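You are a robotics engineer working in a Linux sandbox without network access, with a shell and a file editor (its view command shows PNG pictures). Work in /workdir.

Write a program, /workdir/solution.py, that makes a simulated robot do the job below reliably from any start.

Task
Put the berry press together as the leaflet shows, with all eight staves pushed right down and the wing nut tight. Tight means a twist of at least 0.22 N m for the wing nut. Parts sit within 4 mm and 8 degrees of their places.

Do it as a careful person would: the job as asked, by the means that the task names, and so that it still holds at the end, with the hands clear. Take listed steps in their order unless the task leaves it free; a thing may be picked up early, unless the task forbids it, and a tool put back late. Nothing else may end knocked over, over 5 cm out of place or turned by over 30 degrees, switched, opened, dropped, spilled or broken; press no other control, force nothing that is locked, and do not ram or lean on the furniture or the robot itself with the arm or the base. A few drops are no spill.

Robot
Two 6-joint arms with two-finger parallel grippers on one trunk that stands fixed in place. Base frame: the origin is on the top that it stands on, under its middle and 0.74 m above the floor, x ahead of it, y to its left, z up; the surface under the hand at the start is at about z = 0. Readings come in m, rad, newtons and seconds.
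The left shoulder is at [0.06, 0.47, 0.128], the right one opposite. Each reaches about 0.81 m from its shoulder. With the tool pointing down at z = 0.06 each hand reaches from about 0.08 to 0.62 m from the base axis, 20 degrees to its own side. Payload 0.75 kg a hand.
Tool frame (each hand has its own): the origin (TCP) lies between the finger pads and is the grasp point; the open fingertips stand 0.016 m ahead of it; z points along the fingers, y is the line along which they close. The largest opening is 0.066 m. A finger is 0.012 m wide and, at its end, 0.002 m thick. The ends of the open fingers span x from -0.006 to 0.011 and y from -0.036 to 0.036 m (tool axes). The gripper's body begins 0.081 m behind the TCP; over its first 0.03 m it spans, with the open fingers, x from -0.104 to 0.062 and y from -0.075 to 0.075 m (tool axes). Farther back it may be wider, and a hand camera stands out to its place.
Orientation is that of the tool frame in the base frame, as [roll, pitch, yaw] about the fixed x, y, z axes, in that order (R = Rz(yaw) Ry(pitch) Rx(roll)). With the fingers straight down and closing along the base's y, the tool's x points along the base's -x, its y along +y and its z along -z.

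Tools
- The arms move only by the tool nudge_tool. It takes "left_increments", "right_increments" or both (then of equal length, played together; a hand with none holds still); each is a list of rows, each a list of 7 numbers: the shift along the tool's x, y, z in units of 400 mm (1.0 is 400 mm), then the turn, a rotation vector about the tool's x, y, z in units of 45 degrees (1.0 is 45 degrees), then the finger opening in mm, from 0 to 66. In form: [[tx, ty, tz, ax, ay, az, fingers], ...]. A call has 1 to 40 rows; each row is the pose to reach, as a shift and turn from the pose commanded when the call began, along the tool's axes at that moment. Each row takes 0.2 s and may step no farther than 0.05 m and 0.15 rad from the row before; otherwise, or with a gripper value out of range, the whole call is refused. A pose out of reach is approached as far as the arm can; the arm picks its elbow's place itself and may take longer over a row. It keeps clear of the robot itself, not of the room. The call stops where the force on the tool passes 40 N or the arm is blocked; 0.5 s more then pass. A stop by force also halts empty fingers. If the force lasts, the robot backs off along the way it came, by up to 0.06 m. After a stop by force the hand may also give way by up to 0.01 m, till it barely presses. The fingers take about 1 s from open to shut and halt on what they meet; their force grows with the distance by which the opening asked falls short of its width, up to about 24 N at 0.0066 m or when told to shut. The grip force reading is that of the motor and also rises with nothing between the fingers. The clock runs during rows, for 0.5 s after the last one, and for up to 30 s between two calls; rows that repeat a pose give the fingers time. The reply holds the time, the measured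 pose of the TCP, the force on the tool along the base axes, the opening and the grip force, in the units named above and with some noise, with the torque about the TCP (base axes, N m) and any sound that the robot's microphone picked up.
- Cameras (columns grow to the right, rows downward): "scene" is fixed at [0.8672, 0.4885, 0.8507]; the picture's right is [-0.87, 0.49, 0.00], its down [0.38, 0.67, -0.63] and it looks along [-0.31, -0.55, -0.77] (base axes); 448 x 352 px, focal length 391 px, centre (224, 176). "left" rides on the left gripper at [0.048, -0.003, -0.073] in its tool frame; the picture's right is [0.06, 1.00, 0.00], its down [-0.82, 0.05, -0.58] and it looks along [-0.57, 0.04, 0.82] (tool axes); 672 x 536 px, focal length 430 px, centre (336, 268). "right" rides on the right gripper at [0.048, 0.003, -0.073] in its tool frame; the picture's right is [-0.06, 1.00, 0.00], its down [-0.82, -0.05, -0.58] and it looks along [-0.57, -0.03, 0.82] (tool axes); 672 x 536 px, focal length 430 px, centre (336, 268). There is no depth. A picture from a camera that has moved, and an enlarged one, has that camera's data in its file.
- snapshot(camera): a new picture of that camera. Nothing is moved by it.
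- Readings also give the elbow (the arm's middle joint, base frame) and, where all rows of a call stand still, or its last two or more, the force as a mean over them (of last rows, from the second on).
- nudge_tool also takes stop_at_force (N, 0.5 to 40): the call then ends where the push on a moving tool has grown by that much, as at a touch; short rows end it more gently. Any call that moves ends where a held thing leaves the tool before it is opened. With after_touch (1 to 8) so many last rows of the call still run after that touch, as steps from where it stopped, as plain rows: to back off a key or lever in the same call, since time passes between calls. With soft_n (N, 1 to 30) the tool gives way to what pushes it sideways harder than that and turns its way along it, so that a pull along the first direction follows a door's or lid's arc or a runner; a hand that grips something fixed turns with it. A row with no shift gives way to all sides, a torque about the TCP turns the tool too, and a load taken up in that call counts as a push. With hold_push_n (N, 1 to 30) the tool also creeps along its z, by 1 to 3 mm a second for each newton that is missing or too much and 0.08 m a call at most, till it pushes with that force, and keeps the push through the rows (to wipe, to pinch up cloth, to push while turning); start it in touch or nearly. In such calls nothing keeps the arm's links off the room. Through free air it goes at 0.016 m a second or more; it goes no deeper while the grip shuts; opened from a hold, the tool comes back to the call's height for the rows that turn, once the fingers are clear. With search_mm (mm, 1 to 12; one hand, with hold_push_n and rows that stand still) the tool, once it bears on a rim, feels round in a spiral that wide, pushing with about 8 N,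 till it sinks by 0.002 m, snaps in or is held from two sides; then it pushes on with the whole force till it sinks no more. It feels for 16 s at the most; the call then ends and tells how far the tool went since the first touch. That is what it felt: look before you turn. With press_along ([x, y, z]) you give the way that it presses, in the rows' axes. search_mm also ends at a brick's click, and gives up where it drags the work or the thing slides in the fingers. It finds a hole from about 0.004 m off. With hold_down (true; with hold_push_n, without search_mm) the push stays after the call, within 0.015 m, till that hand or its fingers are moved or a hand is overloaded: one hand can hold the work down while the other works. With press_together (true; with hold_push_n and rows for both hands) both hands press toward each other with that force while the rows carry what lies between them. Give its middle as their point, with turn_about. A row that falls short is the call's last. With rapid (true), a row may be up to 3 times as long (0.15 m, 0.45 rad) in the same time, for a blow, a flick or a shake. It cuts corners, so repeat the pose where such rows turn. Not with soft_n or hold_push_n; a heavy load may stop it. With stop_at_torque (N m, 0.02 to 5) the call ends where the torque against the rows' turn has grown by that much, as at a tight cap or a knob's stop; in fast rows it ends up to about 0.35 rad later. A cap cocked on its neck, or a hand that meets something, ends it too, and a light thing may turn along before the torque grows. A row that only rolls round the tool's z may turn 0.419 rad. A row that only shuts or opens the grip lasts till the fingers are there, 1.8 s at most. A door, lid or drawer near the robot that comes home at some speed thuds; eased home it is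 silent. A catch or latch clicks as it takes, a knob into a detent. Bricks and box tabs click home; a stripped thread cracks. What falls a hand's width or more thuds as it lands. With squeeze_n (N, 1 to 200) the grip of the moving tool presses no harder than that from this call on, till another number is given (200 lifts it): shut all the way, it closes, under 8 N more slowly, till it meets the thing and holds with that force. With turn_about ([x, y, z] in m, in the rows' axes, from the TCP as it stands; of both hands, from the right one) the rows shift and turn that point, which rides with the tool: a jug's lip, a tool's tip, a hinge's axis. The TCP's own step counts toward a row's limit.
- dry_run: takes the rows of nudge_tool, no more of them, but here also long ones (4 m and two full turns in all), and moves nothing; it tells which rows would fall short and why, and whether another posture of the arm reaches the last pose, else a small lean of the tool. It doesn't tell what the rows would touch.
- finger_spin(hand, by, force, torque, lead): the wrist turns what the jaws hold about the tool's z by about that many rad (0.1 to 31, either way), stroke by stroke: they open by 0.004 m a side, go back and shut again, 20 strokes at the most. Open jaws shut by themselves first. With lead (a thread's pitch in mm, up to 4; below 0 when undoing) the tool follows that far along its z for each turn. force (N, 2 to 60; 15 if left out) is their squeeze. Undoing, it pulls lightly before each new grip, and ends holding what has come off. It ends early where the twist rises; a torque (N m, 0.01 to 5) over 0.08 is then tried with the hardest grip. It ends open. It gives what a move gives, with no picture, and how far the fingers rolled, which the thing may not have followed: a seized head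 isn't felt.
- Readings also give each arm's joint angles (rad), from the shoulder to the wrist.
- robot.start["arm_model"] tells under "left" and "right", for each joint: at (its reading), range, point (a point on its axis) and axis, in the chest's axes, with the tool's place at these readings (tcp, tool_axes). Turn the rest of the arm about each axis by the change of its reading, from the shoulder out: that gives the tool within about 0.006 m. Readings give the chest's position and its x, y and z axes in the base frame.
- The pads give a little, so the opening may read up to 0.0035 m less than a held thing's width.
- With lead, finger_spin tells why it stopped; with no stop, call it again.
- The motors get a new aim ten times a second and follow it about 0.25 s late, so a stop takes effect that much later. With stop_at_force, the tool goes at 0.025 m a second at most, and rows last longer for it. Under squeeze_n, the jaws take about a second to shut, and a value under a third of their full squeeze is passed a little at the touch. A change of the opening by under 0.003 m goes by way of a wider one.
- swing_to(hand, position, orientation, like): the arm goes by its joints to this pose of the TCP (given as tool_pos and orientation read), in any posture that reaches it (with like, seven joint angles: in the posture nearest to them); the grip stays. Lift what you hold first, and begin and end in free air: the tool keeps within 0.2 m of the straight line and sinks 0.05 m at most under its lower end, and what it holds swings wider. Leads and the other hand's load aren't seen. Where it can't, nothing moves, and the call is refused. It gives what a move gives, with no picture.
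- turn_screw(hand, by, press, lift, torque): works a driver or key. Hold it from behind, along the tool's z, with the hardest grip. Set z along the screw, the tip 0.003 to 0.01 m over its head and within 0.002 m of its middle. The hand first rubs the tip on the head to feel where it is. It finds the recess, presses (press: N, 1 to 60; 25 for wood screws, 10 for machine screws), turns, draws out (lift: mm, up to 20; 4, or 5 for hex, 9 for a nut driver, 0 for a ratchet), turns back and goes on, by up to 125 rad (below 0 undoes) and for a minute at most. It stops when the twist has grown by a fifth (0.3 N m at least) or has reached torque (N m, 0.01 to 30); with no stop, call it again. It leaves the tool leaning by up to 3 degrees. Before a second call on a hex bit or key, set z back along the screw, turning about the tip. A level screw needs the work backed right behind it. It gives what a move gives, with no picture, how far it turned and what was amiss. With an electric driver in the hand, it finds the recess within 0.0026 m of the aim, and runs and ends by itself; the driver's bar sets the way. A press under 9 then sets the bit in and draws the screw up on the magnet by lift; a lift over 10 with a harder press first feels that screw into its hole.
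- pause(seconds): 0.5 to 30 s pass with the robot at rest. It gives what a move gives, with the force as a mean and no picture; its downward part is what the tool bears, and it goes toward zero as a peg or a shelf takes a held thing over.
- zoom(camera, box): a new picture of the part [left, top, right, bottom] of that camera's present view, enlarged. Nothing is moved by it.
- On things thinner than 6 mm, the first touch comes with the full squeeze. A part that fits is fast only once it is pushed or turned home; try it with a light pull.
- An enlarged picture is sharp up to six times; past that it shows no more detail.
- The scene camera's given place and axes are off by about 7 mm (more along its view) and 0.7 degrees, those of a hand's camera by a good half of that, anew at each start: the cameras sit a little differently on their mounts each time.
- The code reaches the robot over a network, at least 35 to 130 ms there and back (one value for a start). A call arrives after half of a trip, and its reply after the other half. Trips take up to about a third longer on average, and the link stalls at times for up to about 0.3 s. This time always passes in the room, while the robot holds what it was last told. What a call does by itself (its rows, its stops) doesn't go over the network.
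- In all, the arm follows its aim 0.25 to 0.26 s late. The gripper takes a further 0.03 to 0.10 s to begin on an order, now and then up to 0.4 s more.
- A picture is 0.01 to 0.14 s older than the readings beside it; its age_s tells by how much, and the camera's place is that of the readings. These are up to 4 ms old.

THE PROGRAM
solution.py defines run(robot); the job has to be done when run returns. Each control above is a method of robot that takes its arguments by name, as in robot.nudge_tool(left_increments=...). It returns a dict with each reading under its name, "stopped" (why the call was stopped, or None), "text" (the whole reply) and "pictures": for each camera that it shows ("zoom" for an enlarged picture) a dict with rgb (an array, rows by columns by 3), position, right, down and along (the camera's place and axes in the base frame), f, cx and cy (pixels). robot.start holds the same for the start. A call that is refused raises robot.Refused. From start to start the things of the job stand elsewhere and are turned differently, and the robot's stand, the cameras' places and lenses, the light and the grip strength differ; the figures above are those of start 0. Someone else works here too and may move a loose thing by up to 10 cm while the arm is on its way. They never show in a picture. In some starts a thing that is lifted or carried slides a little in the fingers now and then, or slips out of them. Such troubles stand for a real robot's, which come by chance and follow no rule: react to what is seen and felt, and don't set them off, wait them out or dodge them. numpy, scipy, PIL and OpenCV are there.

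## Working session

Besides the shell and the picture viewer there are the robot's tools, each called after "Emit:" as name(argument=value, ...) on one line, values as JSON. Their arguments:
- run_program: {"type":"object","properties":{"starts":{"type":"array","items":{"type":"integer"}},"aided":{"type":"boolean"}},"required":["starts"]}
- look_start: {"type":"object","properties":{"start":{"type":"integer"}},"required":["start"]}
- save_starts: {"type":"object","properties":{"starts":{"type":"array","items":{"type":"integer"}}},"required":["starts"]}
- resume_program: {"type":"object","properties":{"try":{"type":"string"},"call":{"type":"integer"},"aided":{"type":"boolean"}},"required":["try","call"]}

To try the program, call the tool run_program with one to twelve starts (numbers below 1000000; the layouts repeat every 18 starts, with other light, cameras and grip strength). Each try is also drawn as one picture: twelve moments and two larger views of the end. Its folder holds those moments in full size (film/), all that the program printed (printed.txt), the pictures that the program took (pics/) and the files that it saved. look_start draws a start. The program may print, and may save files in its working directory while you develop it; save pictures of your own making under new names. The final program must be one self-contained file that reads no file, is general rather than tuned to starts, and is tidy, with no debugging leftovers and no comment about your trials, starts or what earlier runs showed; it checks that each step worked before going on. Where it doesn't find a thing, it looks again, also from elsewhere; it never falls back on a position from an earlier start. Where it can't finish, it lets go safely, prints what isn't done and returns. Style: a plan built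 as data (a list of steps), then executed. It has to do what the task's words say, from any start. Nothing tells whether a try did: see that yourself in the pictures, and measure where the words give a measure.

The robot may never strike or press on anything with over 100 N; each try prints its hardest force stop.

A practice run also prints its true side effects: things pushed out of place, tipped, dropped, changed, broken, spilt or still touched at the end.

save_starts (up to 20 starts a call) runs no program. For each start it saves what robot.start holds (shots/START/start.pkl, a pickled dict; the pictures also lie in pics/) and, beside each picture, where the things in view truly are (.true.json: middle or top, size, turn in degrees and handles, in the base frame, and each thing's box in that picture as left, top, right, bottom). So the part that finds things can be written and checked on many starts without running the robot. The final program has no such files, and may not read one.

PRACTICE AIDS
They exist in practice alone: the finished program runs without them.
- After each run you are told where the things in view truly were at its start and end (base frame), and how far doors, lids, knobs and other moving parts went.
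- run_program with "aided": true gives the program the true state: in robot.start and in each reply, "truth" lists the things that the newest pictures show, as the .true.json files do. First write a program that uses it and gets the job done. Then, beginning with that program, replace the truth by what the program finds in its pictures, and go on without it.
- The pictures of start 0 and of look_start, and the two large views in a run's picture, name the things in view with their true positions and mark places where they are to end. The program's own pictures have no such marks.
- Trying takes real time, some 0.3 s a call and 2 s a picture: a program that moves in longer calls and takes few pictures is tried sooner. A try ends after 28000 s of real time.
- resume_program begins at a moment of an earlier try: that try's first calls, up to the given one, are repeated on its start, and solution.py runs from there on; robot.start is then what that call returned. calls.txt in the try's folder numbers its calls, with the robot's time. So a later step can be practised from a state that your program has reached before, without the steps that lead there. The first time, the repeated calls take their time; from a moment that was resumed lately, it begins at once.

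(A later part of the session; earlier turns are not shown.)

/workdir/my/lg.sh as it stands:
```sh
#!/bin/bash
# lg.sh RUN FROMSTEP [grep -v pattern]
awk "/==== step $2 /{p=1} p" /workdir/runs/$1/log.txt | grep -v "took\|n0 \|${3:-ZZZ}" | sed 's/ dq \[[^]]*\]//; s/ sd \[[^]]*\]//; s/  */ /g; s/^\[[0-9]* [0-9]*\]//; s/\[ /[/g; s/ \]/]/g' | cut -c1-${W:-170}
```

Emit:
run_program(starts=[18,24,27,34,28,30,19,20])

```text
start 18: the program ran to its end; ended at 1220 s after 490 calls; force stops 0; side effects: none; picture: runs/018_start18/film.png
truly, at the start (base frame, m): press pan middle [0.55, -0.017, 0.1], turned 92.0 degrees; stave cage middle [0.339, -0.378, 0.042], turned -24.0 degrees; oak stave middle [0.525, 0.105, 0.02], turned -160.0 degrees; oak stave middle [0.525, 0.167, 0.02], turned -160.0 degrees; oak stave middle [0.525, 0.229, 0.02], turned -160.0 degrees; oak stave middle [0.525, 0.291, 0.02], turned -160.0 degrees; oak stave middle [0.405, 0.105, 0.02], turned -160.0 degrees; oak stave middle [0.405, 0.167, 0.02], turned -160.0 degrees; oak stave middle [0.405, 0.229, 0.02], turned -160.0 degrees; oak stave middle [0.405, 0.291, 0.02], turned -160.0 degrees; drain tube middle [0.318, -0.238, 0.013], turned 88.0 degrees; pressing plate middle [0.546, -0.485, 0.026], turned -39.0 degrees; pressing block middle [0.626, -0.312, 0.022], turned 121.0 degrees; pressing block middle [0.396, -0.002, 0.022], turned -174.0 degrees; thrust collar middle [0.694, 0.097, 0.014], turned -91.0 degrees; wing nut middle [0.646, 0.195, 0.028], turned -179.0 degrees
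truly, at the end (base frame, m): press pan middle [0.479, -0.231, 0.1], turned 100.0 degrees; stave cage middle [0.469, -0.233, 0.074], turned -81.0 degrees; oak stave middle [0.499, -0.192, 0.084], turned -125.0 degrees; oak stave middle [0.518, -0.225, 0.084], turned -171.0 degrees; oak stave middle [0.509, -0.262, 0.084], turned 144.0 degrees; oak stave middle [0.438, -0.274, 0.084], turned -126.0 degrees; oak stave middle [0.476, -0.283, 0.084], turned 99.0 degrees; oak stave middle [0.418, -0.241, 0.084], turned -171.0 degrees; oak stave middle [0.427, -0.203, 0.084], turned 144.0 degrees; oak stave middle [0.461, -0.183, 0.084], turned 99.0 degrees; drain tube middle [0.468, -0.233, 0.069], turned -81.0 degrees; pressing plate middle [0.469, -0.233, 0.111], turned 41.0 degrees; pressing block middle [0.468, -0.232, 0.152], turned 9.0 degrees; pressing block middle [0.468, -0.232, 0.136], turned 99.0 degrees; thrust collar middle [0.468, -0.232, 0.165], turned -157.0 degrees; wing nut middle [0.468, -0.233, 0.184], turned 137.0 degrees
calls 490 sim 1220 s real 2794 s cpu 287 s

start 24: the program ran to its end; ended at 809 s after 349 calls; force stops 0; side effects: none; picture: runs/018_start24/film.png
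truly, at the start (base frame, m): press pan middle [0.52, -0.047, 0.1], turned -92.0 degrees; stave cage middle [0.476, -0.253, 0.044], turned -18.0 degrees; oak stave middle [0.525, 0.105, 0.02], turned 161.0 degrees; oak stave middle [0.525, 0.167, 0.02], turned 161.0 degrees; oak stave middle [0.525, 0.229, 0.02], turned 161.0 degrees; oak stave middle [0.525, 0.291, 0.02], turned 161.0 degrees; oak stave middle [0.405, 0.105, 0.02], turned 161.0 degrees; oak stave middle [0.405, 0.167, 0.02], turned 161.0 degrees; oak stave middle [0.405, 0.229, 0.02], turned 161.0 degrees; oak stave middle [0.405, 0.291, 0.02], turned 161.0 degrees; drain tube middle [0.611, -0.397, 0.039], turned -86.0 degrees; pressing plate middle [0.465, -0.494, 0.024], turned -29.0 degrees; pressing block middle [0.625, -0.28, 0.022], turned 31.0 degrees; pressing block middle [0.664, -0.035, 0.022], turned -116.0 degrees; thrust collar middle [0.356, -0.018, 0.019], turned -75.0 degrees; wing nut middle [0.62, 0.195, 0.028], turned 90.0 degrees
truly, at the end (base frame, m): press pan middle [0.415, -0.331, 0.1], turned -103.0 degrees; stave cage middle [0.426, -0.333, 0.074], turned -104.0 degrees; oak stave middle [0.469, -0.307, 0.084], turned -149.0 degrees; oak stave middle [0.475, -0.346, 0.084], turned 166.0 degrees; oak stave middle [0.452, -0.376, 0.084], turned -59.0 degrees; oak stave middle [0.383, -0.359, 0.084], turned -149.0 degrees; oak stave middle [0.414, -0.382, 0.084], turned -104.0 degrees; oak stave middle [0.377, -0.321, 0.084], turned 166.0 degrees; oak stave middle [0.4, -0.29, 0.084], turned -59.0 degrees; oak stave middle [0.439, -0.284, 0.084], turned -104.0 degrees; pressing plate middle [0.426, -0.334, 0.111], turned 48.0 degrees; pressing block middle [0.427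, -0.333, 0.136], turned -103.0 degrees; pressing block middle [0.664, -0.035, 0.022], turned -116.0 degrees; thrust collar middle [0.356, -0.018, 0.019], turned -75.0 degrees; wing nut middle [0.62, 0.195, 0.028], turned 90.0 degrees; berry press leaflet middle [0.208, -0.174, 0.133], turned 91.0 degrees
bring the pan within reach: not right yet
fit the upper block: the left arm cannot reach [0.62 0.02 0.07]
fit the upper block: the left arm cannot reach [0.62 0.02 0.07]
fit the upper block: the left arm cannot reach [0.62 0.02 0.07]
fit the upper block: the left arm cannot reach [0.62 0.02 0.07]
fit the upper block: the left arm cannot reach [0.62 0.02 0.07]
fit the upper block: the left arm cannot reach [0.62 0.02 0.07]
fit the upper block: the left arm cannot reach [0.62 0.02 0.07]
fit the upper block: the left arm cannot reach [0.62 0.02 0.07]
GAVE UP at fit the upper block
calls 349 sim 809 s real 1983 s cpu 258 s

start 27: the program ran to its end; ended at 1292 s after 536 calls; force stops 0; side effects: none; picture: runs/018_start27/film.png
truly, at the start (base frame, m): press pan middle [0.436, -0.032, 0.1], turned -167.0 degrees; stave cage middle [0.298, -0.267, 0.038], turned -179.0 degrees; oak stave middle [0.511, 0.187, 0.02], turned 11.0 degrees; oak stave middle [0.51, 0.249, 0.02], turned 11.0 degrees; oak stave middle [0.509, 0.311, 0.02], turned 11.0 degrees; oak stave middle [0.508, 0.373, 0.02], turned 11.0 degrees; oak stave middle [0.391, 0.185, 0.02], turned 11.0 degrees; oak stave middle [0.39, 0.247, 0.02], turned 11.0 degrees; oak stave middle [0.389, 0.309, 0.02], turned 11.0 degrees; oak stave middle [0.388, 0.371, 0.02], turned 11.0 degrees; drain tube middle [0.65, -0.254, 0.039], turned -105.0 degrees; pressing plate middle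 [0.659, -0.159, 0.031], turned 100.0 degrees; pressing block middle [0.419, -0.407, 0.014], turned 21.0 degrees; pressing block middle [0.667, -0.007, 0.022], turned -152.0 degrees; thrust collar middle [0.573, -0.05, 0.019], turned 44.0 degrees; wing nut middle [0.604, 0.278, 0.028], turned 91.0 degrees
truly, at the end (base frame, m): press pan middle [0.469, -0.234, 0.1], turned -162.0 degrees; stave cage middle [0.472, -0.244, 0.074], turned -162.0 degrees; oak stave middle [0.487, -0.292, 0.084], turned 108.0 degrees; oak stave middle [0.449, -0.289, 0.084], turned -117.0 degrees; oak stave middle [0.423, -0.26, 0.084], turned -162.0 degrees; oak stave middle [0.517, -0.267, 0.084], turned 153.0 degrees; oak stave middle [0.427, -0.221, 0.084], turned 153.0 degrees; oak stave middle [0.457, -0.196, 0.084], turned 108.0 degrees; oak stave middle [0.495, -0.2, 0.084], turned -117.0 degrees; oak stave middle [0.52, -0.229, 0.084], turned -162.0 degrees; pressing plate middle [0.473, -0.244, 0.111], turned 87.0 degrees; pressing block middle [0.472, -0.244, 0.136], turned 18.0 degrees; pressing block middle [0.473, -0.244, 0.152], turned -72.0 degrees; thrust collar middle [0.472, -0.245, 0.165], turned 31.0 degrees; wing nut middle [0.472, -0.245, 0.184], turned -17.0 degrees
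fit stave 3: the stave is not where it was
fit the drain tube: the drain tube cannot be fitted as it is held
calls 536 sim 1292 s real 3114 s cpu 344 s

start 34: the program ran to its end; ended at 1304 s after 522 calls; force stops 0; side effects: none; picture: runs/018_start34/film.png
truly, at the start (base frame, m): press pan middle [0.596, -0.038, 0.1], turned -88.0 degrees; stave cage middle [0.55, -0.489, 0.04], turned -25.0 degrees; oak stave middle [0.525, 0.105, 0.02], turned -179.0 degrees; oak stave middle [0.525, 0.167, 0.02], turned -179.0 degrees; oak stave middle [0.525, 0.229, 0.02], turned -179.0 degrees; oak stave middle [0.525, 0.291, 0.02], turned -179.0 degrees; oak stave middle [0.405, 0.105, 0.02], turned -179.0 degrees; oak stave middle [0.405, 0.167, 0.02], turned -179.0 degrees; oak stave middle [0.405, 0.229, 0.02], turned -179.0 degrees; oak stave middle [0.405, 0.291, 0.02], turned -179.0 degrees; drain tube middle [0.321, -0.318, 0.013], turned 92.0 degrees; pressing plate middle [0.385, -0.477, 0.027], turned -11.0 degrees; pressing block middle [0.639, -0.329, 0.022], turned -25.0 degrees; pressing block middle [0.417, -0.176, 0.022], turned -97.0 degrees; thrust collar middle [0.57, 0.358, 0.019], turned 115.0 degrees; wing nut middle [0.654, 0.197, 0.028], turned 112.0 degrees
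truly, at the end (base frame, m): press pan middle [0.468, -0.335, 0.1], turned -88.0 degrees; stave cage middle [0.479, -0.335, 0.074], turned -88.0 degrees; oak stave middle [0.54, -0.275, 0.053], turned -133.0 degrees; oak stave middle [0.534, -0.358, 0.126], turned -175.0 degrees; oak stave middle [0.516, -0.37, 0.084], turned 137.0 degrees; oak stave middle [0.445, -0.372, 0.084], turned -133.0 degrees; oak stave middle [0.481, -0.385, 0.084], turned 92.0 degrees; oak stave middle [0.429, -0.337, 0.084], turned -178.0 degrees; oak stave middle [0.442, -0.301, 0.084], turned 137.0 degrees; oak stave middle [0.477, -0.284, 0.084], turned 92.0 degrees; drain tube middle [0.321, -0.318, 0.013], turned 92.0 degrees; pressing plate middle [0.385, -0.477, 0.027], turned -11.0 degrees; pressing block middle [0.639, -0.329, 0.022], turned -25.0 degrees; pressing block middle [0.417, -0.176, 0.022], turned -97.0 degrees; thrust collar middle [0.57, 0.358, 0.019], turned 115.0 degrees; wing nut middle [0.654, 0.197, 0.028], turned 112.0 degrees
fit stave 7: not right yet
fit stave 7: not right yet
fit stave 7: the stave is not where it was
fit stave 7: the stave is not where it was
fit stave 7: the stave is not where it was
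fit stave 7: the stave is not where it was
fit stave 7: the stave is not where it was
fit stave 7: the stave is not where it was
GAVE UP at fit stave 7
calls 522 sim 1303 s real 2976 s cpu 517 s

start 28: the program ran to its end; ended at 1661 s after 723 calls; force stops 0; side effects: none; picture: runs/018_start28/film.png
truly, at the start (base frame, m): press pan middle [0.388, -0.071, 0.1], turned 6.0 degrees; stave cage middle [0.375, -0.245, 0.044], turned 5.0 degrees; oak stave middle [0.473, 0.107, 0.02], turned 5.0 degrees; oak stave middle [0.471, 0.169, 0.02], turned 5.0 degrees; oak stave middle [0.47, 0.231, 0.02], turned 5.0 degrees; oak stave middle [0.469, 0.293, 0.02], turned 5.0 degrees; oak stave middle [0.353, 0.105, 0.02], turned 5.0 degrees; oak stave middle [0.351, 0.167, 0.02], turned 5.0 degrees; oak stave middle [0.35, 0.229, 0.02], turned 5.0 degrees; oak stave middle [0.349, 0.291, 0.02], turned 5.0 degrees; drain tube middle [0.324, -0.368, 0.039], turned -164.0 degrees; pressing plate middle [0.571, -0.422, 0.031], turned -175.0 degrees; pressing block middle [0.352, -0.476, 0.018], turned 135.0 degrees; pressing block middle [0.587, -0.215, 0.022], turned -43.0 degrees; thrust collar middle [0.605, -0.125, 0.019], turned 24.0 degrees; wing nut middle [0.566, 0.199, 0.028], turned 91.0 degrees
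truly, at the end (base frame, m): press pan middle [0.386, -0.239, 0.1], turned 3.0 degrees; stave cage middle [0.385, -0.227, 0.074], turned 4.0 degrees; oak stave middle [0.424, -0.259, 0.084], turned -41.0 degrees; oak stave middle [0.389, -0.277, 0.084], turned -86.0 degrees; oak stave middle [0.352, -0.265, 0.084], turned 49.0 degrees; oak stave middle [0.347, -0.194, 0.084], turned -41.0 degrees; oak stave middle [0.335, -0.23, 0.084], turned 4.0 degrees; oak stave middle [0.381, -0.177, 0.084], turned -86.0 degrees; oak stave middle [0.418, -0.189, 0.084], turned -131.0 degrees; oak stave middle [0.435, -0.223, 0.084], turned 4.0 degrees; pressing plate middle [0.385, -0.227, 0.111], turned -144.0 degrees; pressing block middle [0.384, -0.227, 0.136], turned -176.0 degrees; pressing block middle [0.385, -0.227, 0.152], turned 94.0 degrees; thrust collar middle [0.385, -0.227, 0.165], turned 28.0 degrees; wing nut middle [0.385, -0.228, 0.193], turned -101.0 degrees; berry press leaflet middle [0.162, -0.157, 0.133], turned 88.0 degrees
fit the wing nut: the wing nut cannot be fitted as it is held
fit the wing nut: the right arm was stopped: stopped in row 3 (right hand): the held thing left the tool; the commanded pose is now the measured one
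fit the wing nut: the wing nut is not to be found
fit the wing nut: the wing nut is not to be found
fit the wing nut: the wing nut is not to be found
fit the wing nut: the wing nut is not to be found
fit the wing nut: the wing nut is not to be found
fit the wing nut: the wing nut is not to be found
GAVE UP at fit the wing nut
calls 723 sim 1661 s real 3478 s cpu 475 s

start 30: the program ran to its end; ended at 1651 s after 710 calls; force stops 0; side effects: none; picture: runs/018_start30/film.png
truly, at the start (base frame, m): press pan middle [0.474, -0.033, 0.1], turned -20.0 degrees; stave cage middle [0.455, -0.251, 0.044], turned 91.0 degrees; oak stave middle [0.529, 0.11, 0.02], turned 1.0 degrees; oak stave middle [0.527, 0.172, 0.02], turned 1.0 degrees; oak stave middle [0.526, 0.234, 0.02], turned 1.0 degrees; oak stave middle [0.525, 0.296, 0.02], turned 1.0 degrees; oak stave middle [0.409, 0.108, 0.02], turned 1.0 degrees; oak stave middle [0.407, 0.17, 0.02], turned 1.0 degrees; oak stave middle [0.406, 0.232, 0.02], turned 1.0 degrees; oak stave middle [0.405, 0.294, 0.02], turned 1.0 degrees; drain tube middle [0.522, -0.447, 0.039], turned 54.0 degrees; pressing plate middle [0.415, -0.49, 0.025], turned -23.0 degrees; pressing block middle [0.569, -0.267, 0.022], turned -119.0 degrees; pressing block middle [0.683, -0.29, 0.022], turned -148.0 degrees; thrust collar middle [0.639, -0.147, 0.019], turned 150.0 degrees; wing nut middle [0.622, 0.202, 0.028], turned 91.0 degrees
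truly, at the end (base frame, m): press pan middle [0.437, -0.238, 0.1], turned -2.0 degrees; stave cage middle [0.437, -0.225, 0.074], turned 178.0 degrees; oak stave middle [0.438, -0.175, 0.084], turned -92.0 degrees; oak stave middle [0.473, -0.19, 0.084], turned -137.0 degrees; oak stave middle [0.472, -0.261, 0.084], turned -46.0 degrees; oak stave middle [0.487, -0.227, 0.084], turned 179.0 degrees; oak stave middle [0.436, -0.276, 0.084], turned -91.0 degrees; oak stave middle [0.4, -0.26, 0.084], turned -136.0 degrees; pressing plate middle [0.437, -0.225, 0.111], turned -101.0 degrees; pressing block middle [0.436, -0.225, 0.136], turned 177.0 degrees; pressing block middle [0.436, -0.227, 0.152], turned -92.0 degrees; thrust collar middle [0.437, -0.225, 0.165], turned 148.0 degrees; wing nut middle [0.437, -0.226, 0.193], turned -122.0 degrees; berry press leaflet middle [0.216, -0.126, 0.133], turned 95.0 degrees
fit the wing nut: the right arm was stopped: stopped in row 3 (right hand): the held thing left the tool; the commanded pose is now the measured one
fit the wing nut: the wing nut is not to be found
fit the wing nut: the wing nut is not to be found
fit the wing nut: the wing nut is not to be found
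fit the wing nut: the wing nut is not to be found
fit the wing nut: the wing nut is not to be found
fit the wing nut: the wing nut is not to be found
fit the wing nut: the wing nut is not to be found
GAVE UP at fit the wing nut
calls 710 sim 1651 s real 3355 s cpu 433 s

start 19: the program ran to its end; ended at 1235 s after 516 calls; force stops 0; side effects: none; picture: runs/018_start19/film.png
truly, at the start (base frame, m): press pan middle [0.496, 0.0, 0.1], turned 90.0 degrees; stave cage middle [0.457, -0.168, 0.044], turned 168.0 degrees; oak stave middle [0.525, 0.155, 0.02], turned 1.0 degrees; oak stave middle [0.525, 0.217, 0.02], turned 1.0 degrees; oak stave middle [0.525, 0.279, 0.02], turned 1.0 degrees; oak stave middle [0.525, 0.341, 0.02], turned 1.0 degrees; oak stave middle [0.405, 0.155, 0.02], turned 1.0 degrees; oak stave middle [0.405, 0.217, 0.02], turned 1.0 degrees; oak stave middle [0.405, 0.279, 0.02], turned 1.0 degrees; oak stave middle [0.405, 0.341, 0.02], turned 1.0 degrees; drain tube middle [0.335, -0.385, 0.025], turned -49.0 degrees; pressing plate middle [0.563, -0.425, 0.027], turned 90.0 degrees; pressing block middle [0.407, -0.419, 0.02], turned 117.0 degrees; pressing block middle [0.708, -0.156, 0.015], turned -94.0 degrees; thrust collar middle [0.672, -0.047, 0.019], turned 148.0 degrees; wing nut middle [0.62, 0.245, 0.028], turned 90.0 degrees
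truly, at the end (base frame, m): press pan middle [0.462, -0.237, 0.1], turned 90.0 degrees; stave cage middle [0.451, -0.236, 0.074], turned 90.0 degrees; oak stave middle [0.502, -0.236, 0.084], turned 180.0 degrees; oak stave middle [0.487, -0.272, 0.084], turned 135.0 degrees; oak stave middle [0.451, -0.286, 0.084], turned 90.0 degrees; oak stave middle [0.415, -0.272, 0.084], turned -135.0 degrees; oak stave middle [0.487, -0.2, 0.084], turned -135.0 degrees; oak stave middle [0.4, -0.236, 0.084], turned 180.0 degrees; oak stave middle [0.415, -0.2, 0.084], turned 135.0 degrees; oak stave middle [0.451, -0.186, 0.084], turned -90.0 degrees; pressing plate middle [0.45, -0.235, 0.111], turned 91.0 degrees; pressing block middle [0.45, -0.236, 0.136], turned 90.0 degrees; pressing block middle [0.451, -0.235, 0.152], turned 180.0 degrees; thrust collar middle [0.451, -0.236, 0.165], turned -136.0 degrees; wing nut middle [0.451, -0.236, 0.184], turned 164.0 degrees
fit stave 4: the stave slipped out of the fingers
calls 516 sim 1234 s real 2934 s cpu 286 s

start 20: the program ran to its end; ended at 1336 s after 576 calls; force stops 1, the hardest at 47 N; side effects: none; picture: runs/018_start20/film.png
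truly, at the start (base frame, m): press pan middle [0.495, 0.057, 0.1], turned 92.0 degrees; stave cage middle [0.485, -0.154, 0.044], turned -87.0 degrees; oak stave middle [0.519, 0.213, 0.02], turned 5.0 degrees; oak stave middle [0.517, 0.275, 0.02], turned 5.0 degrees; oak stave middle [0.515, 0.337, 0.02], turned 5.0 degrees; oak stave middle [0.514, 0.399, 0.02], turned 5.0 degrees; oak stave middle [0.399, 0.21, 0.02], turned 5.0 degrees; oak stave middle [0.397, 0.272, 0.02], turned 5.0 degrees; oak stave middle [0.396, 0.334, 0.02], turned 5.0 degrees; oak stave middle [0.394, 0.396, 0.02], turned 5.0 degrees; drain tube middle [0.373, -0.291, 0.039], turned -140.0 degrees; pressing plate middle [0.559, -0.38, 0.025], turned 163.0 degrees; pressing block middle [0.422, -0.364, 0.019], turned 44.0 degrees; pressing block middle [0.657, -0.008, 0.022], turned -152.0 degrees; thrust collar middle [0.516, 0.473, 0.016], turned -20.0 degrees; wing nut middle [0.611, 0.306, 0.028], turned 92.0 degrees
truly, at the end (base frame, m): press pan middle [0.455, -0.217, 0.1], turned 93.0 degrees; stave cage middle [0.444, -0.216, 0.074], turned -87.0 degrees; oak stave middle [0.478, -0.179, 0.084], turned -132.0 degrees; oak stave middle [0.495, -0.214, 0.084], turned 3.0 degrees; oak stave middle [0.482, -0.251, 0.084], turned 138.0 degrees; oak stave middle [0.447, -0.267, 0.084], turned 93.0 degrees; oak stave middle [0.41, -0.255, 0.084], turned -132.0 degrees; oak stave middle [0.394, -0.219, 0.084], turned -177.0 degrees; oak stave middle [0.442, -0.166, 0.084], turned 93.0 degrees; oak stave middle [0.407, -0.183, 0.084], turned 138.0 degrees; drain tube middle [0.445, -0.216, 0.069], turned -132.0 degrees; pressing plate middle [0.445, -0.216, 0.111], turned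 153.0 degrees; pressing block middle [0.445, -0.216, 0.136], turned 92.0 degrees; pressing block middle [0.444, -0.216, 0.152], turned -178.0 degrees; thrust collar middle [0.445, -0.217, 0.165], turned 167.0 degrees; wing nut middle [0.444, -0.217, 0.184], turned 150.0 degrees
fit stave 1: the left arm was stopped: stopped in row 5 (left hand): the force on the tool passed its limit at 47 N (the readings are from after the stop); the commanded pose is now the measured one
fit stave 1: the right arm finds no free way
fit stave 2: the right arm finds no free way
fit stave 3: the right arm finds no free way
fit stave 4: the right arm finds no free way
fit stave 5: the right arm finds no free way
fit stave 6: the right arm finds no free way
fit stave 7: the right arm finds no free way
calls 576 sim 1336 s real 3121 s cpu 296 s
```

```bash
cd /workdir; W=200 my/lg.sh 018_start30 16 'see#' | awk '/line_up/{p=1} p' | head -30; echo; W=200 my/lg.sh 018_start28 16 'see#' | awk '/line_up/{p=1} p' | head -24;  for s in 18 19 20 27; do echo $s; grep "THREAD\|TWIST 0\|NUT rise\|stopped in" runs/018_start$s/log.txt | sed 's/^\[[0-9 ]*\]//' | cut -c1-110 | awk '/NUT rise/{printf "%s ", $3; next} {print}' ; done
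```

```text
 line_up wing nut 
 r 10 rows at [435. -229. 210.] err [-0. -0.7 0.3] 0.2° w25.6
 r 7 rows at [436. -228. 199.] err [0.6 0.4 4.3] 0.8° w25.6
 nudge_tool {'stop_at_torque': 0.25} | None | ["right joints allow a turn about the tool's z of: [2.967, -2.967]"]
 nudge_tool {'stop_at_torque': 0.25} | None | ["right joints allow a turn about the tool's z of: [0.349, -5.585]"]
 nudge_tool {'stop_at_torque': 0.25} | None | ["right joints allow a turn about the tool's z of: [0.175, -5.76]"]
 r 46 rows at [437. -229. 197.] err [0.5 0.3 2.7] 1.0° w25.6
 TWIST 5.55 q5 2.786 lag 0.009 [12.3 8.1 5.2 -0.22 0.14 0.06] z 197.0
 r 5 rows at [436. -231. 207.] err [-0.9 -1.5 -1.8] 0.3° w25.6
 THREAD False rise 18.7
 nudge_tool {} | stopped in row 3 (right hand): the held thing left the tool; the commanded pose is now the measured one | ["right joints allow a turn about the tool's z of: [0.175, -5.76]", 'stopped 
 PRINT fit the wing nut: the right arm was stopped: stopped in row 3 (right hand): the held thing left the tool; the commanded pose is now the measured one
 recover
 r 24 rows at [309. -500. 280.] err [-0.6 -0.4 2.3] 0.3° w11.9
 search 
 inspect right 
 r 15 rows at [363. -279. 412.] err [0.8 0.9 -1.4] 0.3° w11.9
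 r 15 rows at [309. -500. 279.] err [-0.5 0.2 0.7] 0.5° w11.9
 inspect left 
 l 17 rows at [442. 215. 217.] err [-0.7 -0.9 0.4] 0.4° w40.2
 inspect left 
 l 11 rows at [554. 251. 203.] err [-0.7 0. -5.9] 0.8° w40.2
 l 18 rows at [311. 499. 282.] err [1.1 -1. 3.8] 0.6° w40.2
 inspect right 
 r 13 rows at [452. -376. 217.] err [0.2 -0.7 -1.1] 0.3° w11.9
 inspect right 
 r 11 rows at [558. -387. 209.] err [0.5 0.5 -1.5] 0.5° w11.9
 inspect right 
 r 24 rows at [393. -111. 209.] err [-0.5 0.7 -1.9] 0.3° w11.9
 inspect right 

 line_up wing nut 
 r 10 rows at [393. -230. 209.] err [0.5 -0.8 -0.8] 0.3° w25.2
 r 10 rows at [392. -230. 212.] err [-0.5 -0.3 1.3] 0.1° w25.2
 r 7 rows at [393. -229. 200.] err [0.9 -0.1 5.8] 0.7° w25.2
 nudge_tool {'stop_at_torque': 0.25} | None | ["right joints allow a turn about the tool's z of: [2.967, -2.967]"]
 nudge_tool {'stop_at_torque': 0.25} | None | ["right joints allow a turn about the tool's z of: [0.349, -5.585]"]
 nudge_tool {'stop_at_torque': 0.25} | None | ["right joints allow a turn about the tool's z of: [0.175, -5.76]"]
 r 46 rows at [394. -230. 198.] err [0.8 -0.1 3.8] 0.8° w25.2
 TWIST 5.59 q5 2.788 lag 0.011 [-2.7 -2.9 9.4 0.06 -0.19 0.09] z 197.8
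 r 5 rows at [389. -230. 205.] err [-3.5 -0.1 -4.4] 0.6° w23.5
 THREAD False rise 16.1
 nudge_tool {} | stopped in row 3 (right hand): the held thing left the tool; the commanded pose is now the measured one | ["right joints allow a turn about the tool's z of: [0.175, -5.76]", 'stopped 
 PRINT fit the wing nut: the right arm was stopped: stopped in row 3 (right hand): the held thing left the tool; the commanded pose is now the measured one
 recover
 r 24 rows at [309. -499. 280.] err [-0.8 0.7 1.8] 0.5° w12.0
 search 
 inspect right 
 r 14 rows at [320. -285. 410.] err [-0.1 -0.3 -0.4] 0.2° w12.0
 r 14 rows at [310. -498. 280.] err [0.4 1.8 1.7] 0.3° w12.0
 inspect left 
 l 17 rows at [384. 219. 214.] err [1.2 -1. -2.] 0.1° w44.3
 inspect left 
 l 11 rows at [496. 261. 208.] err [-0. -0.6 -0.9] 0.5° w44.3
 l 17 rows at [309. 499. 279.] err [-1.4 -0.6 1.2] 0.9° w44.3
18
 THREAD True rise 9.3
8.8 7.7 6.7 5.1 4.0 2.6 1.4  nudge_tool {'stop_at_torque': 0.2} | stopped in row 24 (right hand): the torque grew by the amount asked; the
 TWIST 0.02 q5 -1.561 lag 0.028 [-9.   -5.2  -0.7   0.15 -0.5   0.06] z 191.6
 TWIST 0.02 q5 -1.559 lag 0.049 [ 4.5   2.7   4.5  -0.29  0.26  0.19] z 191.6
 TWIST 0.02 q5 -1.550 lag 0.062 [ 3.6   2.1   2.7  -0.29  0.18  0.29] z 191.6
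 TWIST 0.02 q5 -1.525 lag 0.059 [-9.7  -8.1  -3.1   0.17 -0.37  0.33] z 191.6
 TWIST 0.02 q5 -1.505 lag 0.060 [ 2.4   0.6   1.   -0.16  0.19  0.4 ] z 191.6
0.3 19
 THREAD True rise 8.8
8.3 6.7 5.7 3.9 2.8 1.3 0.4  nudge_tool {'stop_at_torque': 0.2} | stopped in row 15 (right hand): the torque grew by the amount asked; the
 TWIST 0.02 q5 -2.068 lag 0.024 [-1.   -1.    0.2   0.09  0.04  0.15] z 193.3
 TWIST 0.02 q5 -2.063 lag 0.041 [ 0.   -1.1   0.1   0.02  0.07  0.27] z 193.3
 TWIST 0.02 q5 -2.043 lag 0.042 [-5.2  -4.   -0.2   0.03 -0.08  0.31] z 193.3
 TWIST 0.02 q5 -2.025 lag 0.046 [ 0.4  -1.1  -0.6  -0.04  0.16  0.36] z 193.3
 TWIST 0.02 q5 -2.005 lag 0.049 [ 0.2  -0.3  -0.5  -0.05  0.17  0.37] z 193.3
 TWIST 0.02 q5 -1.984 lag 0.050 [-2.8  -3.   -0.3   0.06  0.06  0.39] z 193.3
 TWIST 0.02 q5 -1.965 lag 0.053 [-3.2  -2.6  -0.3   0.06  0.01  0.38] z 193.3
 TWIST 0.02 q5 -1.949 lag 0.059 [-2.6  -3.6   0.9   0.02  0.03  0.43] z 193.3
0.2 20
 nudge_tool {} | stopped in row 5 (left hand): the force on the tool passed its limit at 47 N (the readings ar
 PRINT fit stave 1: the left arm was stopped: stopped in row 5 (left hand): the force on the tool passed its l
 THREAD True rise 9.2
8.2 6.9 5.7 4.1 3.1 1.5 0.4  nudge_tool {'stop_at_torque': 0.2} | stopped in row 20 (right hand): the torque grew by the amount asked; the
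 TWIST 0.02 q5 -1.765 lag 0.018 [-0.8   0.5   0.5  -0.06  0.04  0.08] z 192.6
 TWIST 0.02 q5 -1.760 lag 0.035 [-3.1  -3.1   1.3  -0.01 -0.1   0.29] z 192.6
 TWIST 0.02 q5 -1.744 lag 0.041 [-2.6  -1.6  -0.7  -0.02 -0.02  0.24] z 192.6
 TWIST 0.02 q5 -1.723 lag 0.043 [-2.6  -2.2   1.3  -0.07  0.01  0.28] z 192.6
 TWIST 0.02 q5 -1.704 lag 0.046 [ 1.8   0.6   0.5  -0.18  0.13  0.36] z 192.5
 TWIST 0.02 q5 -1.681 lag 0.045 [-0.1  -1.2  -0.8  -0.02 -0.01  0.37] z 192.6
 TWIST 0.02 q5 -1.664 lag 0.050 [-1.4  -1.3   0.3  -0.02 -0.01  0.39] z 192.6
 TWIST 0.02 q5 -1.643 lag 0.051 [-1.2  -1.2  -0.2  -0.04  0.01  0.37] z 192.5
 TWIST 0.02 q5 -1.625 lag 0.055 [-1.7  -1.7  -0.4   0.01  0.02  0.43] z 192.5
-0.1 27
 THREAD True rise 8.4
8.1 6.5 5.4 3.8 2.7 1.1 0.3  nudge_tool {'stop_at_torque': 0.2} | stopped in row 14 (right hand): the torque grew by the amount asked; the
 TWIST 0.02 q5 -2.065 lag 0.024 [-4.3  -2.4  -0.5   0.13 -0.22  0.01] z 190.2
 TWIST 0.02 q5 -2.065 lag 0.046 [-4.5  -1.8   0.4   0.08 -0.16  0.17] z 190.2
 TWIST 0.02 q5 -2.051 lag 0.054 [-4.   -3.2   0.    0.12 -0.09  0.32] z 190.2
 TWIST 0.02 q5 -2.037 lag 0.062 [-9.2  -5.5  -1.8   0.19 -0.27  0.3 ] z 190.2
 TWIST 0.02 q5 -2.016 lag 0.064 [-4.   -3.5  -0.4   0.08 -0.07  0.33] z 190.2
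 TWIST 0.02 q5 -1.995 lag 0.065 [ 0.   -0.7   0.4  -0.05  0.19  0.42] z 190.2
-0.3 
```

```bash
cd /workdir; W=150 my/lg.sh 018_start34 9 'see#.*\(cage\|pan\|block\|collar\|nut\|tube\|plate\)' | head -75
```

```text
 ==== step 9 fit stave 7
 fetch_stave
 pick left stave 
 l 18 rows at [552. 178. 79.] err [-0.6 0.8 -8.] 0.9° w46.0
 see#171 l>stave 0.83 n132 [-0.1 0.8 0.3] [-0.1 -0. 0.1]
 see#173 l>stave 0.73 n125 [0.7 0. -1.8] [-0.2 -0.1 -0.2]
 l 9 rows at [553. 175. 34.] err [0.3 -1.8 2.7] 0.2° w46.0
 l 5 rows at [550. 176. 33.] err [-2.2 -1.2 0.8] 0.1° w46.1
 shut_on left stave 
 l 5 rows at [552. 176. 76.] err [-0.4 -0.6 -0.7] 0.1° w27.1
 hand_over
 l 18 rows at [394. 59. 110.] err [-0.2 0.1 -1.8] 0.3° w27.1
 see#174 l>stave 0.78 n129 [0.2 -0.3 0.4] [0.2 0.5 0.4]
 see#175 l>stave 0.78 n129 [0.2 -0.3 0.4] [0.2 0.5 0.4]
 r 25 rows at [351. -15. 191.] err [-0.6 1.1 -1.1] 0.4° w29.0
 see#176 r>stave 0.73 n145 [-0. 0.6 -0.1] [0.3 -0.1 -0.1]
 see#177 r>stave 0.76 n142 [-0.2 1.1 -0.2] [0.7 0.2 0.1]
 r 9 rows at [365. 16. 151.] err [-0.4 -1.1 0.4] 0.2° w29.0
 shut_on right stave 
 l 7 rows at [432. 91. 149.] err [1. 1.1 0.9] 0.3° w46.0
 see#178 r>stave 0.78 n194 [0.3 0.7 -1.2] [-1. -0.1 -0.7]
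 see#179 r>stave 0.78 n194 [0.3 0.8 -1.3] [-1. -0.1 -0.7]
 r 22 rows at [534. -323. 203.] err [-1.3 -1.2 1.9] 0.2° w10.1
 line_up stave 
 see#180 r>stave 0.67 n194 [0.1 -0. -0.1] [-0. -0.1 0.1]
 see#181 r>stave 0.71 n198 [-0.3 -1.4 -0.5] [-2. 0.4 -0.1]
 r 10 rows at [536. -322. 193.] err [0.7 0.2 -1.] 0.3° w10.1
 r 10 rows at [536. -323. 195.] err [0.2 -1.6 0.4] 0.2° w10.1
 r 7 rows at [535. -321. 188.] err [-0.9 1.3 8.7] 0.9° w10.1
 r 9 rows at [538. -321. 187.] err [-0.1 2.7 8.3] 1.3° w10.5
 r 9 rows at [538. -321. 187.] err [-1. 3.4 7.7] 0.7° w9.9
 r 9 rows at [539. -324. 185.] err [-1.5 1.6 6.2] 0.7° w10.1
 r 9 rows at [540. -325. 184.] err [-0.7 1.9 5.] 0.5° w10.5
 r 2 rows at [535. -325. 183.] err [-0.1 -3. 4.2] 0.4° w10.3
 r 10 rows at [538. -334. 132.] err [3. -11.8 12.1] 1.3° w10.3
 r 9 rows at [540. -334. 131.] err [2.5 -10.1 11.] 1.1° w10.5
 r 9 rows at [540. -334. 130.] err [1.2 -8.6 10.] 1.0° w10.5
 r 2 rows at [538. -333. 130.] err [2.1 -11.1 9.8] 1.3° w10.1
 let_go right cage
 r 5 rows at [536. -319. 171.] err [0.2 2.4 5.6] 0.8° w18.5
 is_seated stave
 see#190 r>stave 0.33 n119 [-0.4 -1.3 -0.6] [1.2 -0.6 0.]
 see#191 r>stave 0.33 n119 [-0.5 -0.9 -1.4] [1.2 -0.5 0.1]
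 see#192 r>stave 0.31 n120 [-3.7 -2.7 3.5] [2.8 1. 1.1]
 inspect right 
 r 18 rows at [481. -343. 296.] err [-0.6 0.3 1.3] 0.3° w18.5
 see#200 r>stave 0.21 n135 [-3.7 0.5 -1.1] [-0.6 -4.2 0.3]
 see#201 r>stave 0.29 n127 [-3. -1. -3.4] [0.8 -4.3 0.5]
 see#202 r>stave 0.31 n117 [-6.2 -1.8 -5.7] [0.9 -8.5 -0.2]
 PRINT fit stave 7: not right yet
 fetch_stave
 pick left stave 
 l 40 rows at [507. 112. 85.] err [0.4 -1.4 -1.6] 0.3° w46.0
 see#203 l>stave 0.87 n125 [-2.3 -1.2 -1.4] [0.1 0.2 -0.4]
 l 9 rows at [504. 113. 35.] err [-0.6 -0.2 3.] 0.2° w46.0
 l 5 rows at [505. 111. 33.] err [0.8 -2. 1.4] 0.3° w46.1
 shut_on left stave 
 l 5 rows at [504. 113. 76.] err [-0.2 0.1 -0.9] 0.4° w26.9
 hand_over
 l 39 rows at [394. 60. 110.] err [-0.2 0.8 -2.7] 0.6° w26.9
 see#204 l>stave 0.83 n131 [0.8 0.6 0.2] [-0.1 0.5 0.4]
 see#205 l>stave 0.80 n131 [0.8 0.6 0.2] [-0.2 0.6 0.5]
 r 25 rows at [354. -14. 192.] err [0.6 0.4 -0.2] 0.3° w29.3
 see#206 r>stave 0.73 n147 [0. 0.3 -0.8] [0.1 0.1 0.]
 see#207 r>stave 0.77 n150 [0.2 1.4 -1.9] [-0.7 -0.6 -0.7]
 r 9 rows at [364. 20. 148.] err [-2. 0.7 -0.3] 0.3° w29.3
 r 5 rows at [366. 22. 149.] err [-0.5 2.5 -0.1] 0.4° w29.3
 shut_on right stave 
 l 6 rows at [431. 91. 150.] err [-0.4 1.1 1.] 0.5° w45.9
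 see#208 r>stave 0.76 n191 [0.1 -0. -1.1] [-0.8 1. -0.]
 see#209 r>stave 0.77 n191 [0.1 0. -1.1] [-0.8 1. 0.]
 r 22 rows at [533. -315. 201.] err [-2.7 3.6 3.2] 0.7° w10.1
 line_up stave 
 see#210 r>stave 0.45 n191 [-0.3 0. -0.5] [0. 0.1 -0.1]
 see#211 r>stave 0.49 n168 [-0.3 0.7 -0.9] [3.8 0.4 -0.1]
```

View /workdir/runs/018_start34/film.png

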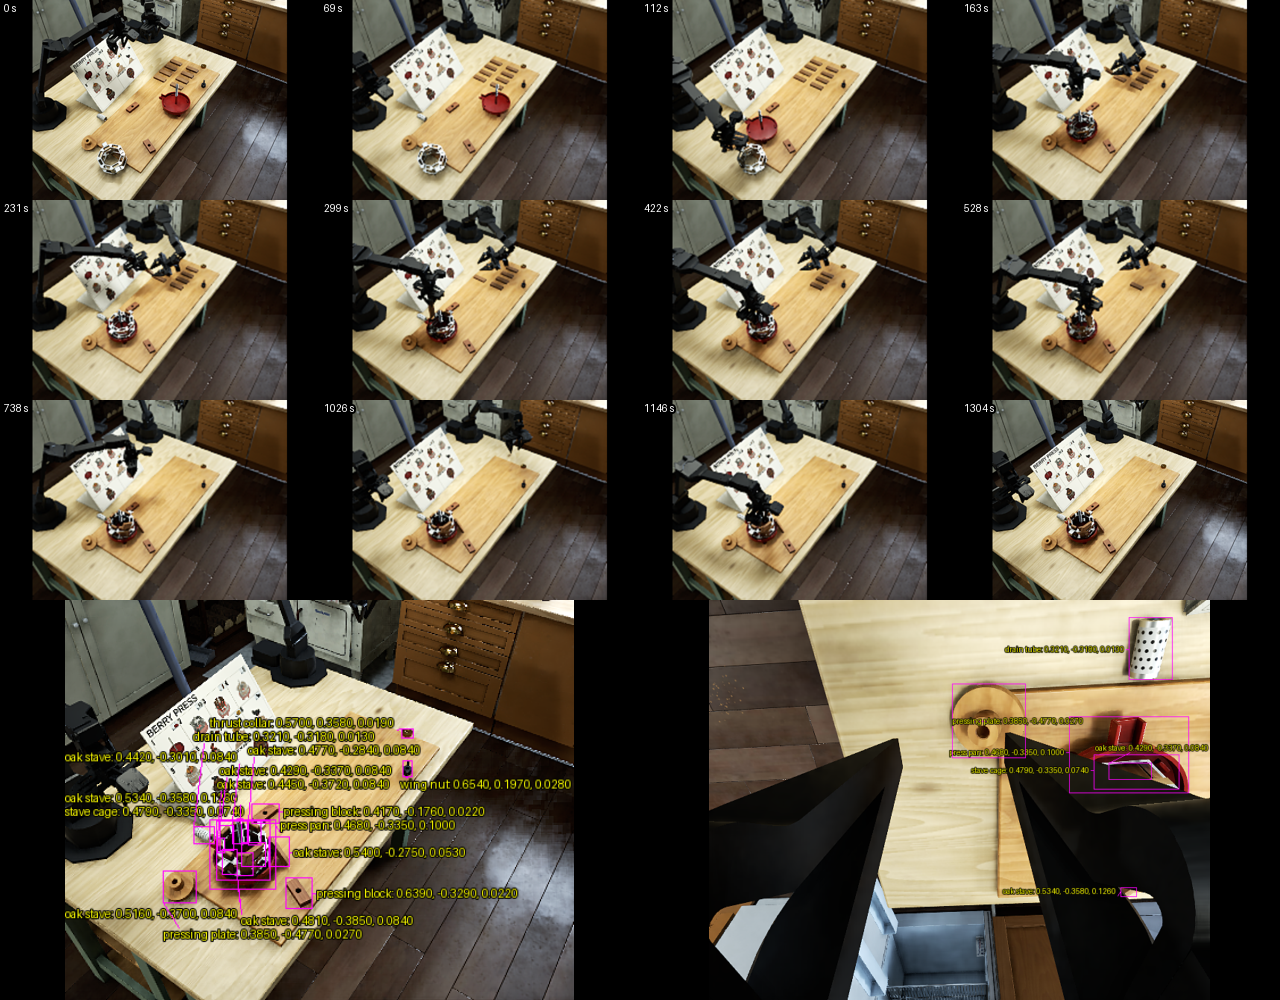

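```bash
cd /workdir/my; cat sv.py | head -30; W=150 ./lg.sh 018_start34 9 | sed -n 20,42p; OMP_NUM_THREADS=1 python3 sv.py 018_start34 179 181 184 190 200
```

```text
from vis import *
def shape_of(n): return FINGERS[int(n[1:])] if n in('F1','F-1') else globals()[n].shape if isinstance(globals()[n],Kind) else globals()[n]
def records(run):
    d=glob.glob(f'/workdir/runs/{run}')[0]; f=open(d+'/sees.pkl','rb'); R={}
    try:
        while 1: r=pickle.load(f); R[r[0]]=(d,*r)
    except EOFError: return R
def unpack(r):
    d,n,vid,f,c,cam,bodies,others,origin,before,step,score=r
    v=View(cv2.imread(f'{d}/view{vid}.jpg')[...,::-1].copy(),f,c,cam)
    return v,[(shape_of(s),T) for s,T in bodies],[(shape_of(s),T) for s,T in others],origin,before,step,score
def placed(bodies,origin,step):
    M=pose(origin+step[:3],rot(step[3:]))@pose(-origin); return [(s,M@T) for s,T in bodies]
if __name__=='__main__':
    R=records(sys.argv[1]); ims=[]; refit='r' in sys.argv; full='f' in sys.argv
    for n in [int(a) for a in sys.argv[2:] if a.isdigit()]:
        v,b,o,origin,before,step,score=unpack(R[n])
        if refit: m=fit(v,b,origin,before,o); step,score=m.step,m.score
        try: im=overlay(v,placed(b,origin,step),o,scale=3,crop=not full,pad=30)
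        except Exception: im=v.rgb[...,::-1].copy()
        s=min(640/im.shape[1],640/im.shape[0]); im=cv2.resize(im,None,fx=s,fy=s,interpolation=cv2.INTER_AREA)
        cv2.putText(im,'%d %.2f'%(n,score),(4,18),0,.6,(255,0,255),2); ims.append(im)
    mont(ims,'/workdir/my/a.png',min(3,len(ims)))
 shut_on right stave 
 l 7 rows at [432. 91. 149.] err [1. 1.1 0.9] 0.3° w46.0
 see#178 r>stave 0.78 n194 [0.3 0.7 -1.2] [-1. -0.1 -0.7]
 see#179 r>stave 0.78 n194 [0.3 0.8 -1.3] [-1. -0.1 -0.7]
 r 22 rows at [534. -323. 203.] err [-1.3 -1.2 1.9] 0.2° w10.1
 line_up stave 
 see#180 r>stave 0.67 n194 [0.1 -0. -0.1] [-0. -0.1 0.1]
 see#181 r>stave 0.71 n198 [-0.3 -1.4 -0.5] [-2. 0.4 -0.1]
 see#182 r>pan+7 0.59 n1002 [-0.3 -0.1 -0.6] [-0. -0. 0.]
 see#183 r>pan+7 0.59 n1003 [-0.4 -0.1 -0.6] [-0. -0. -0.]
 see#184 r>pan 0.59 n206 [-0.6 0.2 -0.5] [0. 0.1 0.1]
 see#185 r>cage+6 0.60 n763 [0. -0.1 -0.6] [0. -0.1 0.]
 r 10 rows at [536. -322. 193.] err [0.7 0.2 -1.] 0.3° w10.1
 r 10 rows at [536. -323. 195.] err [0.2 -1.6 0.4] 0.2° w10.1
 r 7 rows at [535. -321. 188.] err [-0.9 1.3 8.7] 0.9° w10.1
 r 9 rows at [538. -321. 187.] err [-0.1 2.7 8.3] 1.3° w10.5
 r 9 rows at [538. -321. 187.] err [-1. 3.4 7.7] 0.7° w9.9
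 r 9 rows at [539. -324. 185.] err [-1.5 1.6 6.2] 0.7° w10.1
 r 9 rows at [540. -325. 184.] err [-0.7 1.9 5.] 0.5° w10.5
 r 2 rows at [535. -325. 183.] err [-0.1 -3. 4.2] 0.4° w10.3
 r 10 rows at [538. -334. 132.] err [3. -11.8 12.1] 1.3° w10.3
 r 9 rows at [540. -334. 131.] err [2.5 -10.1 11.] 1.1° w10.5
 r 9 rows at [540. -334. 130.] err [1.2 -8.6 10.] 1.0° w10.5
```

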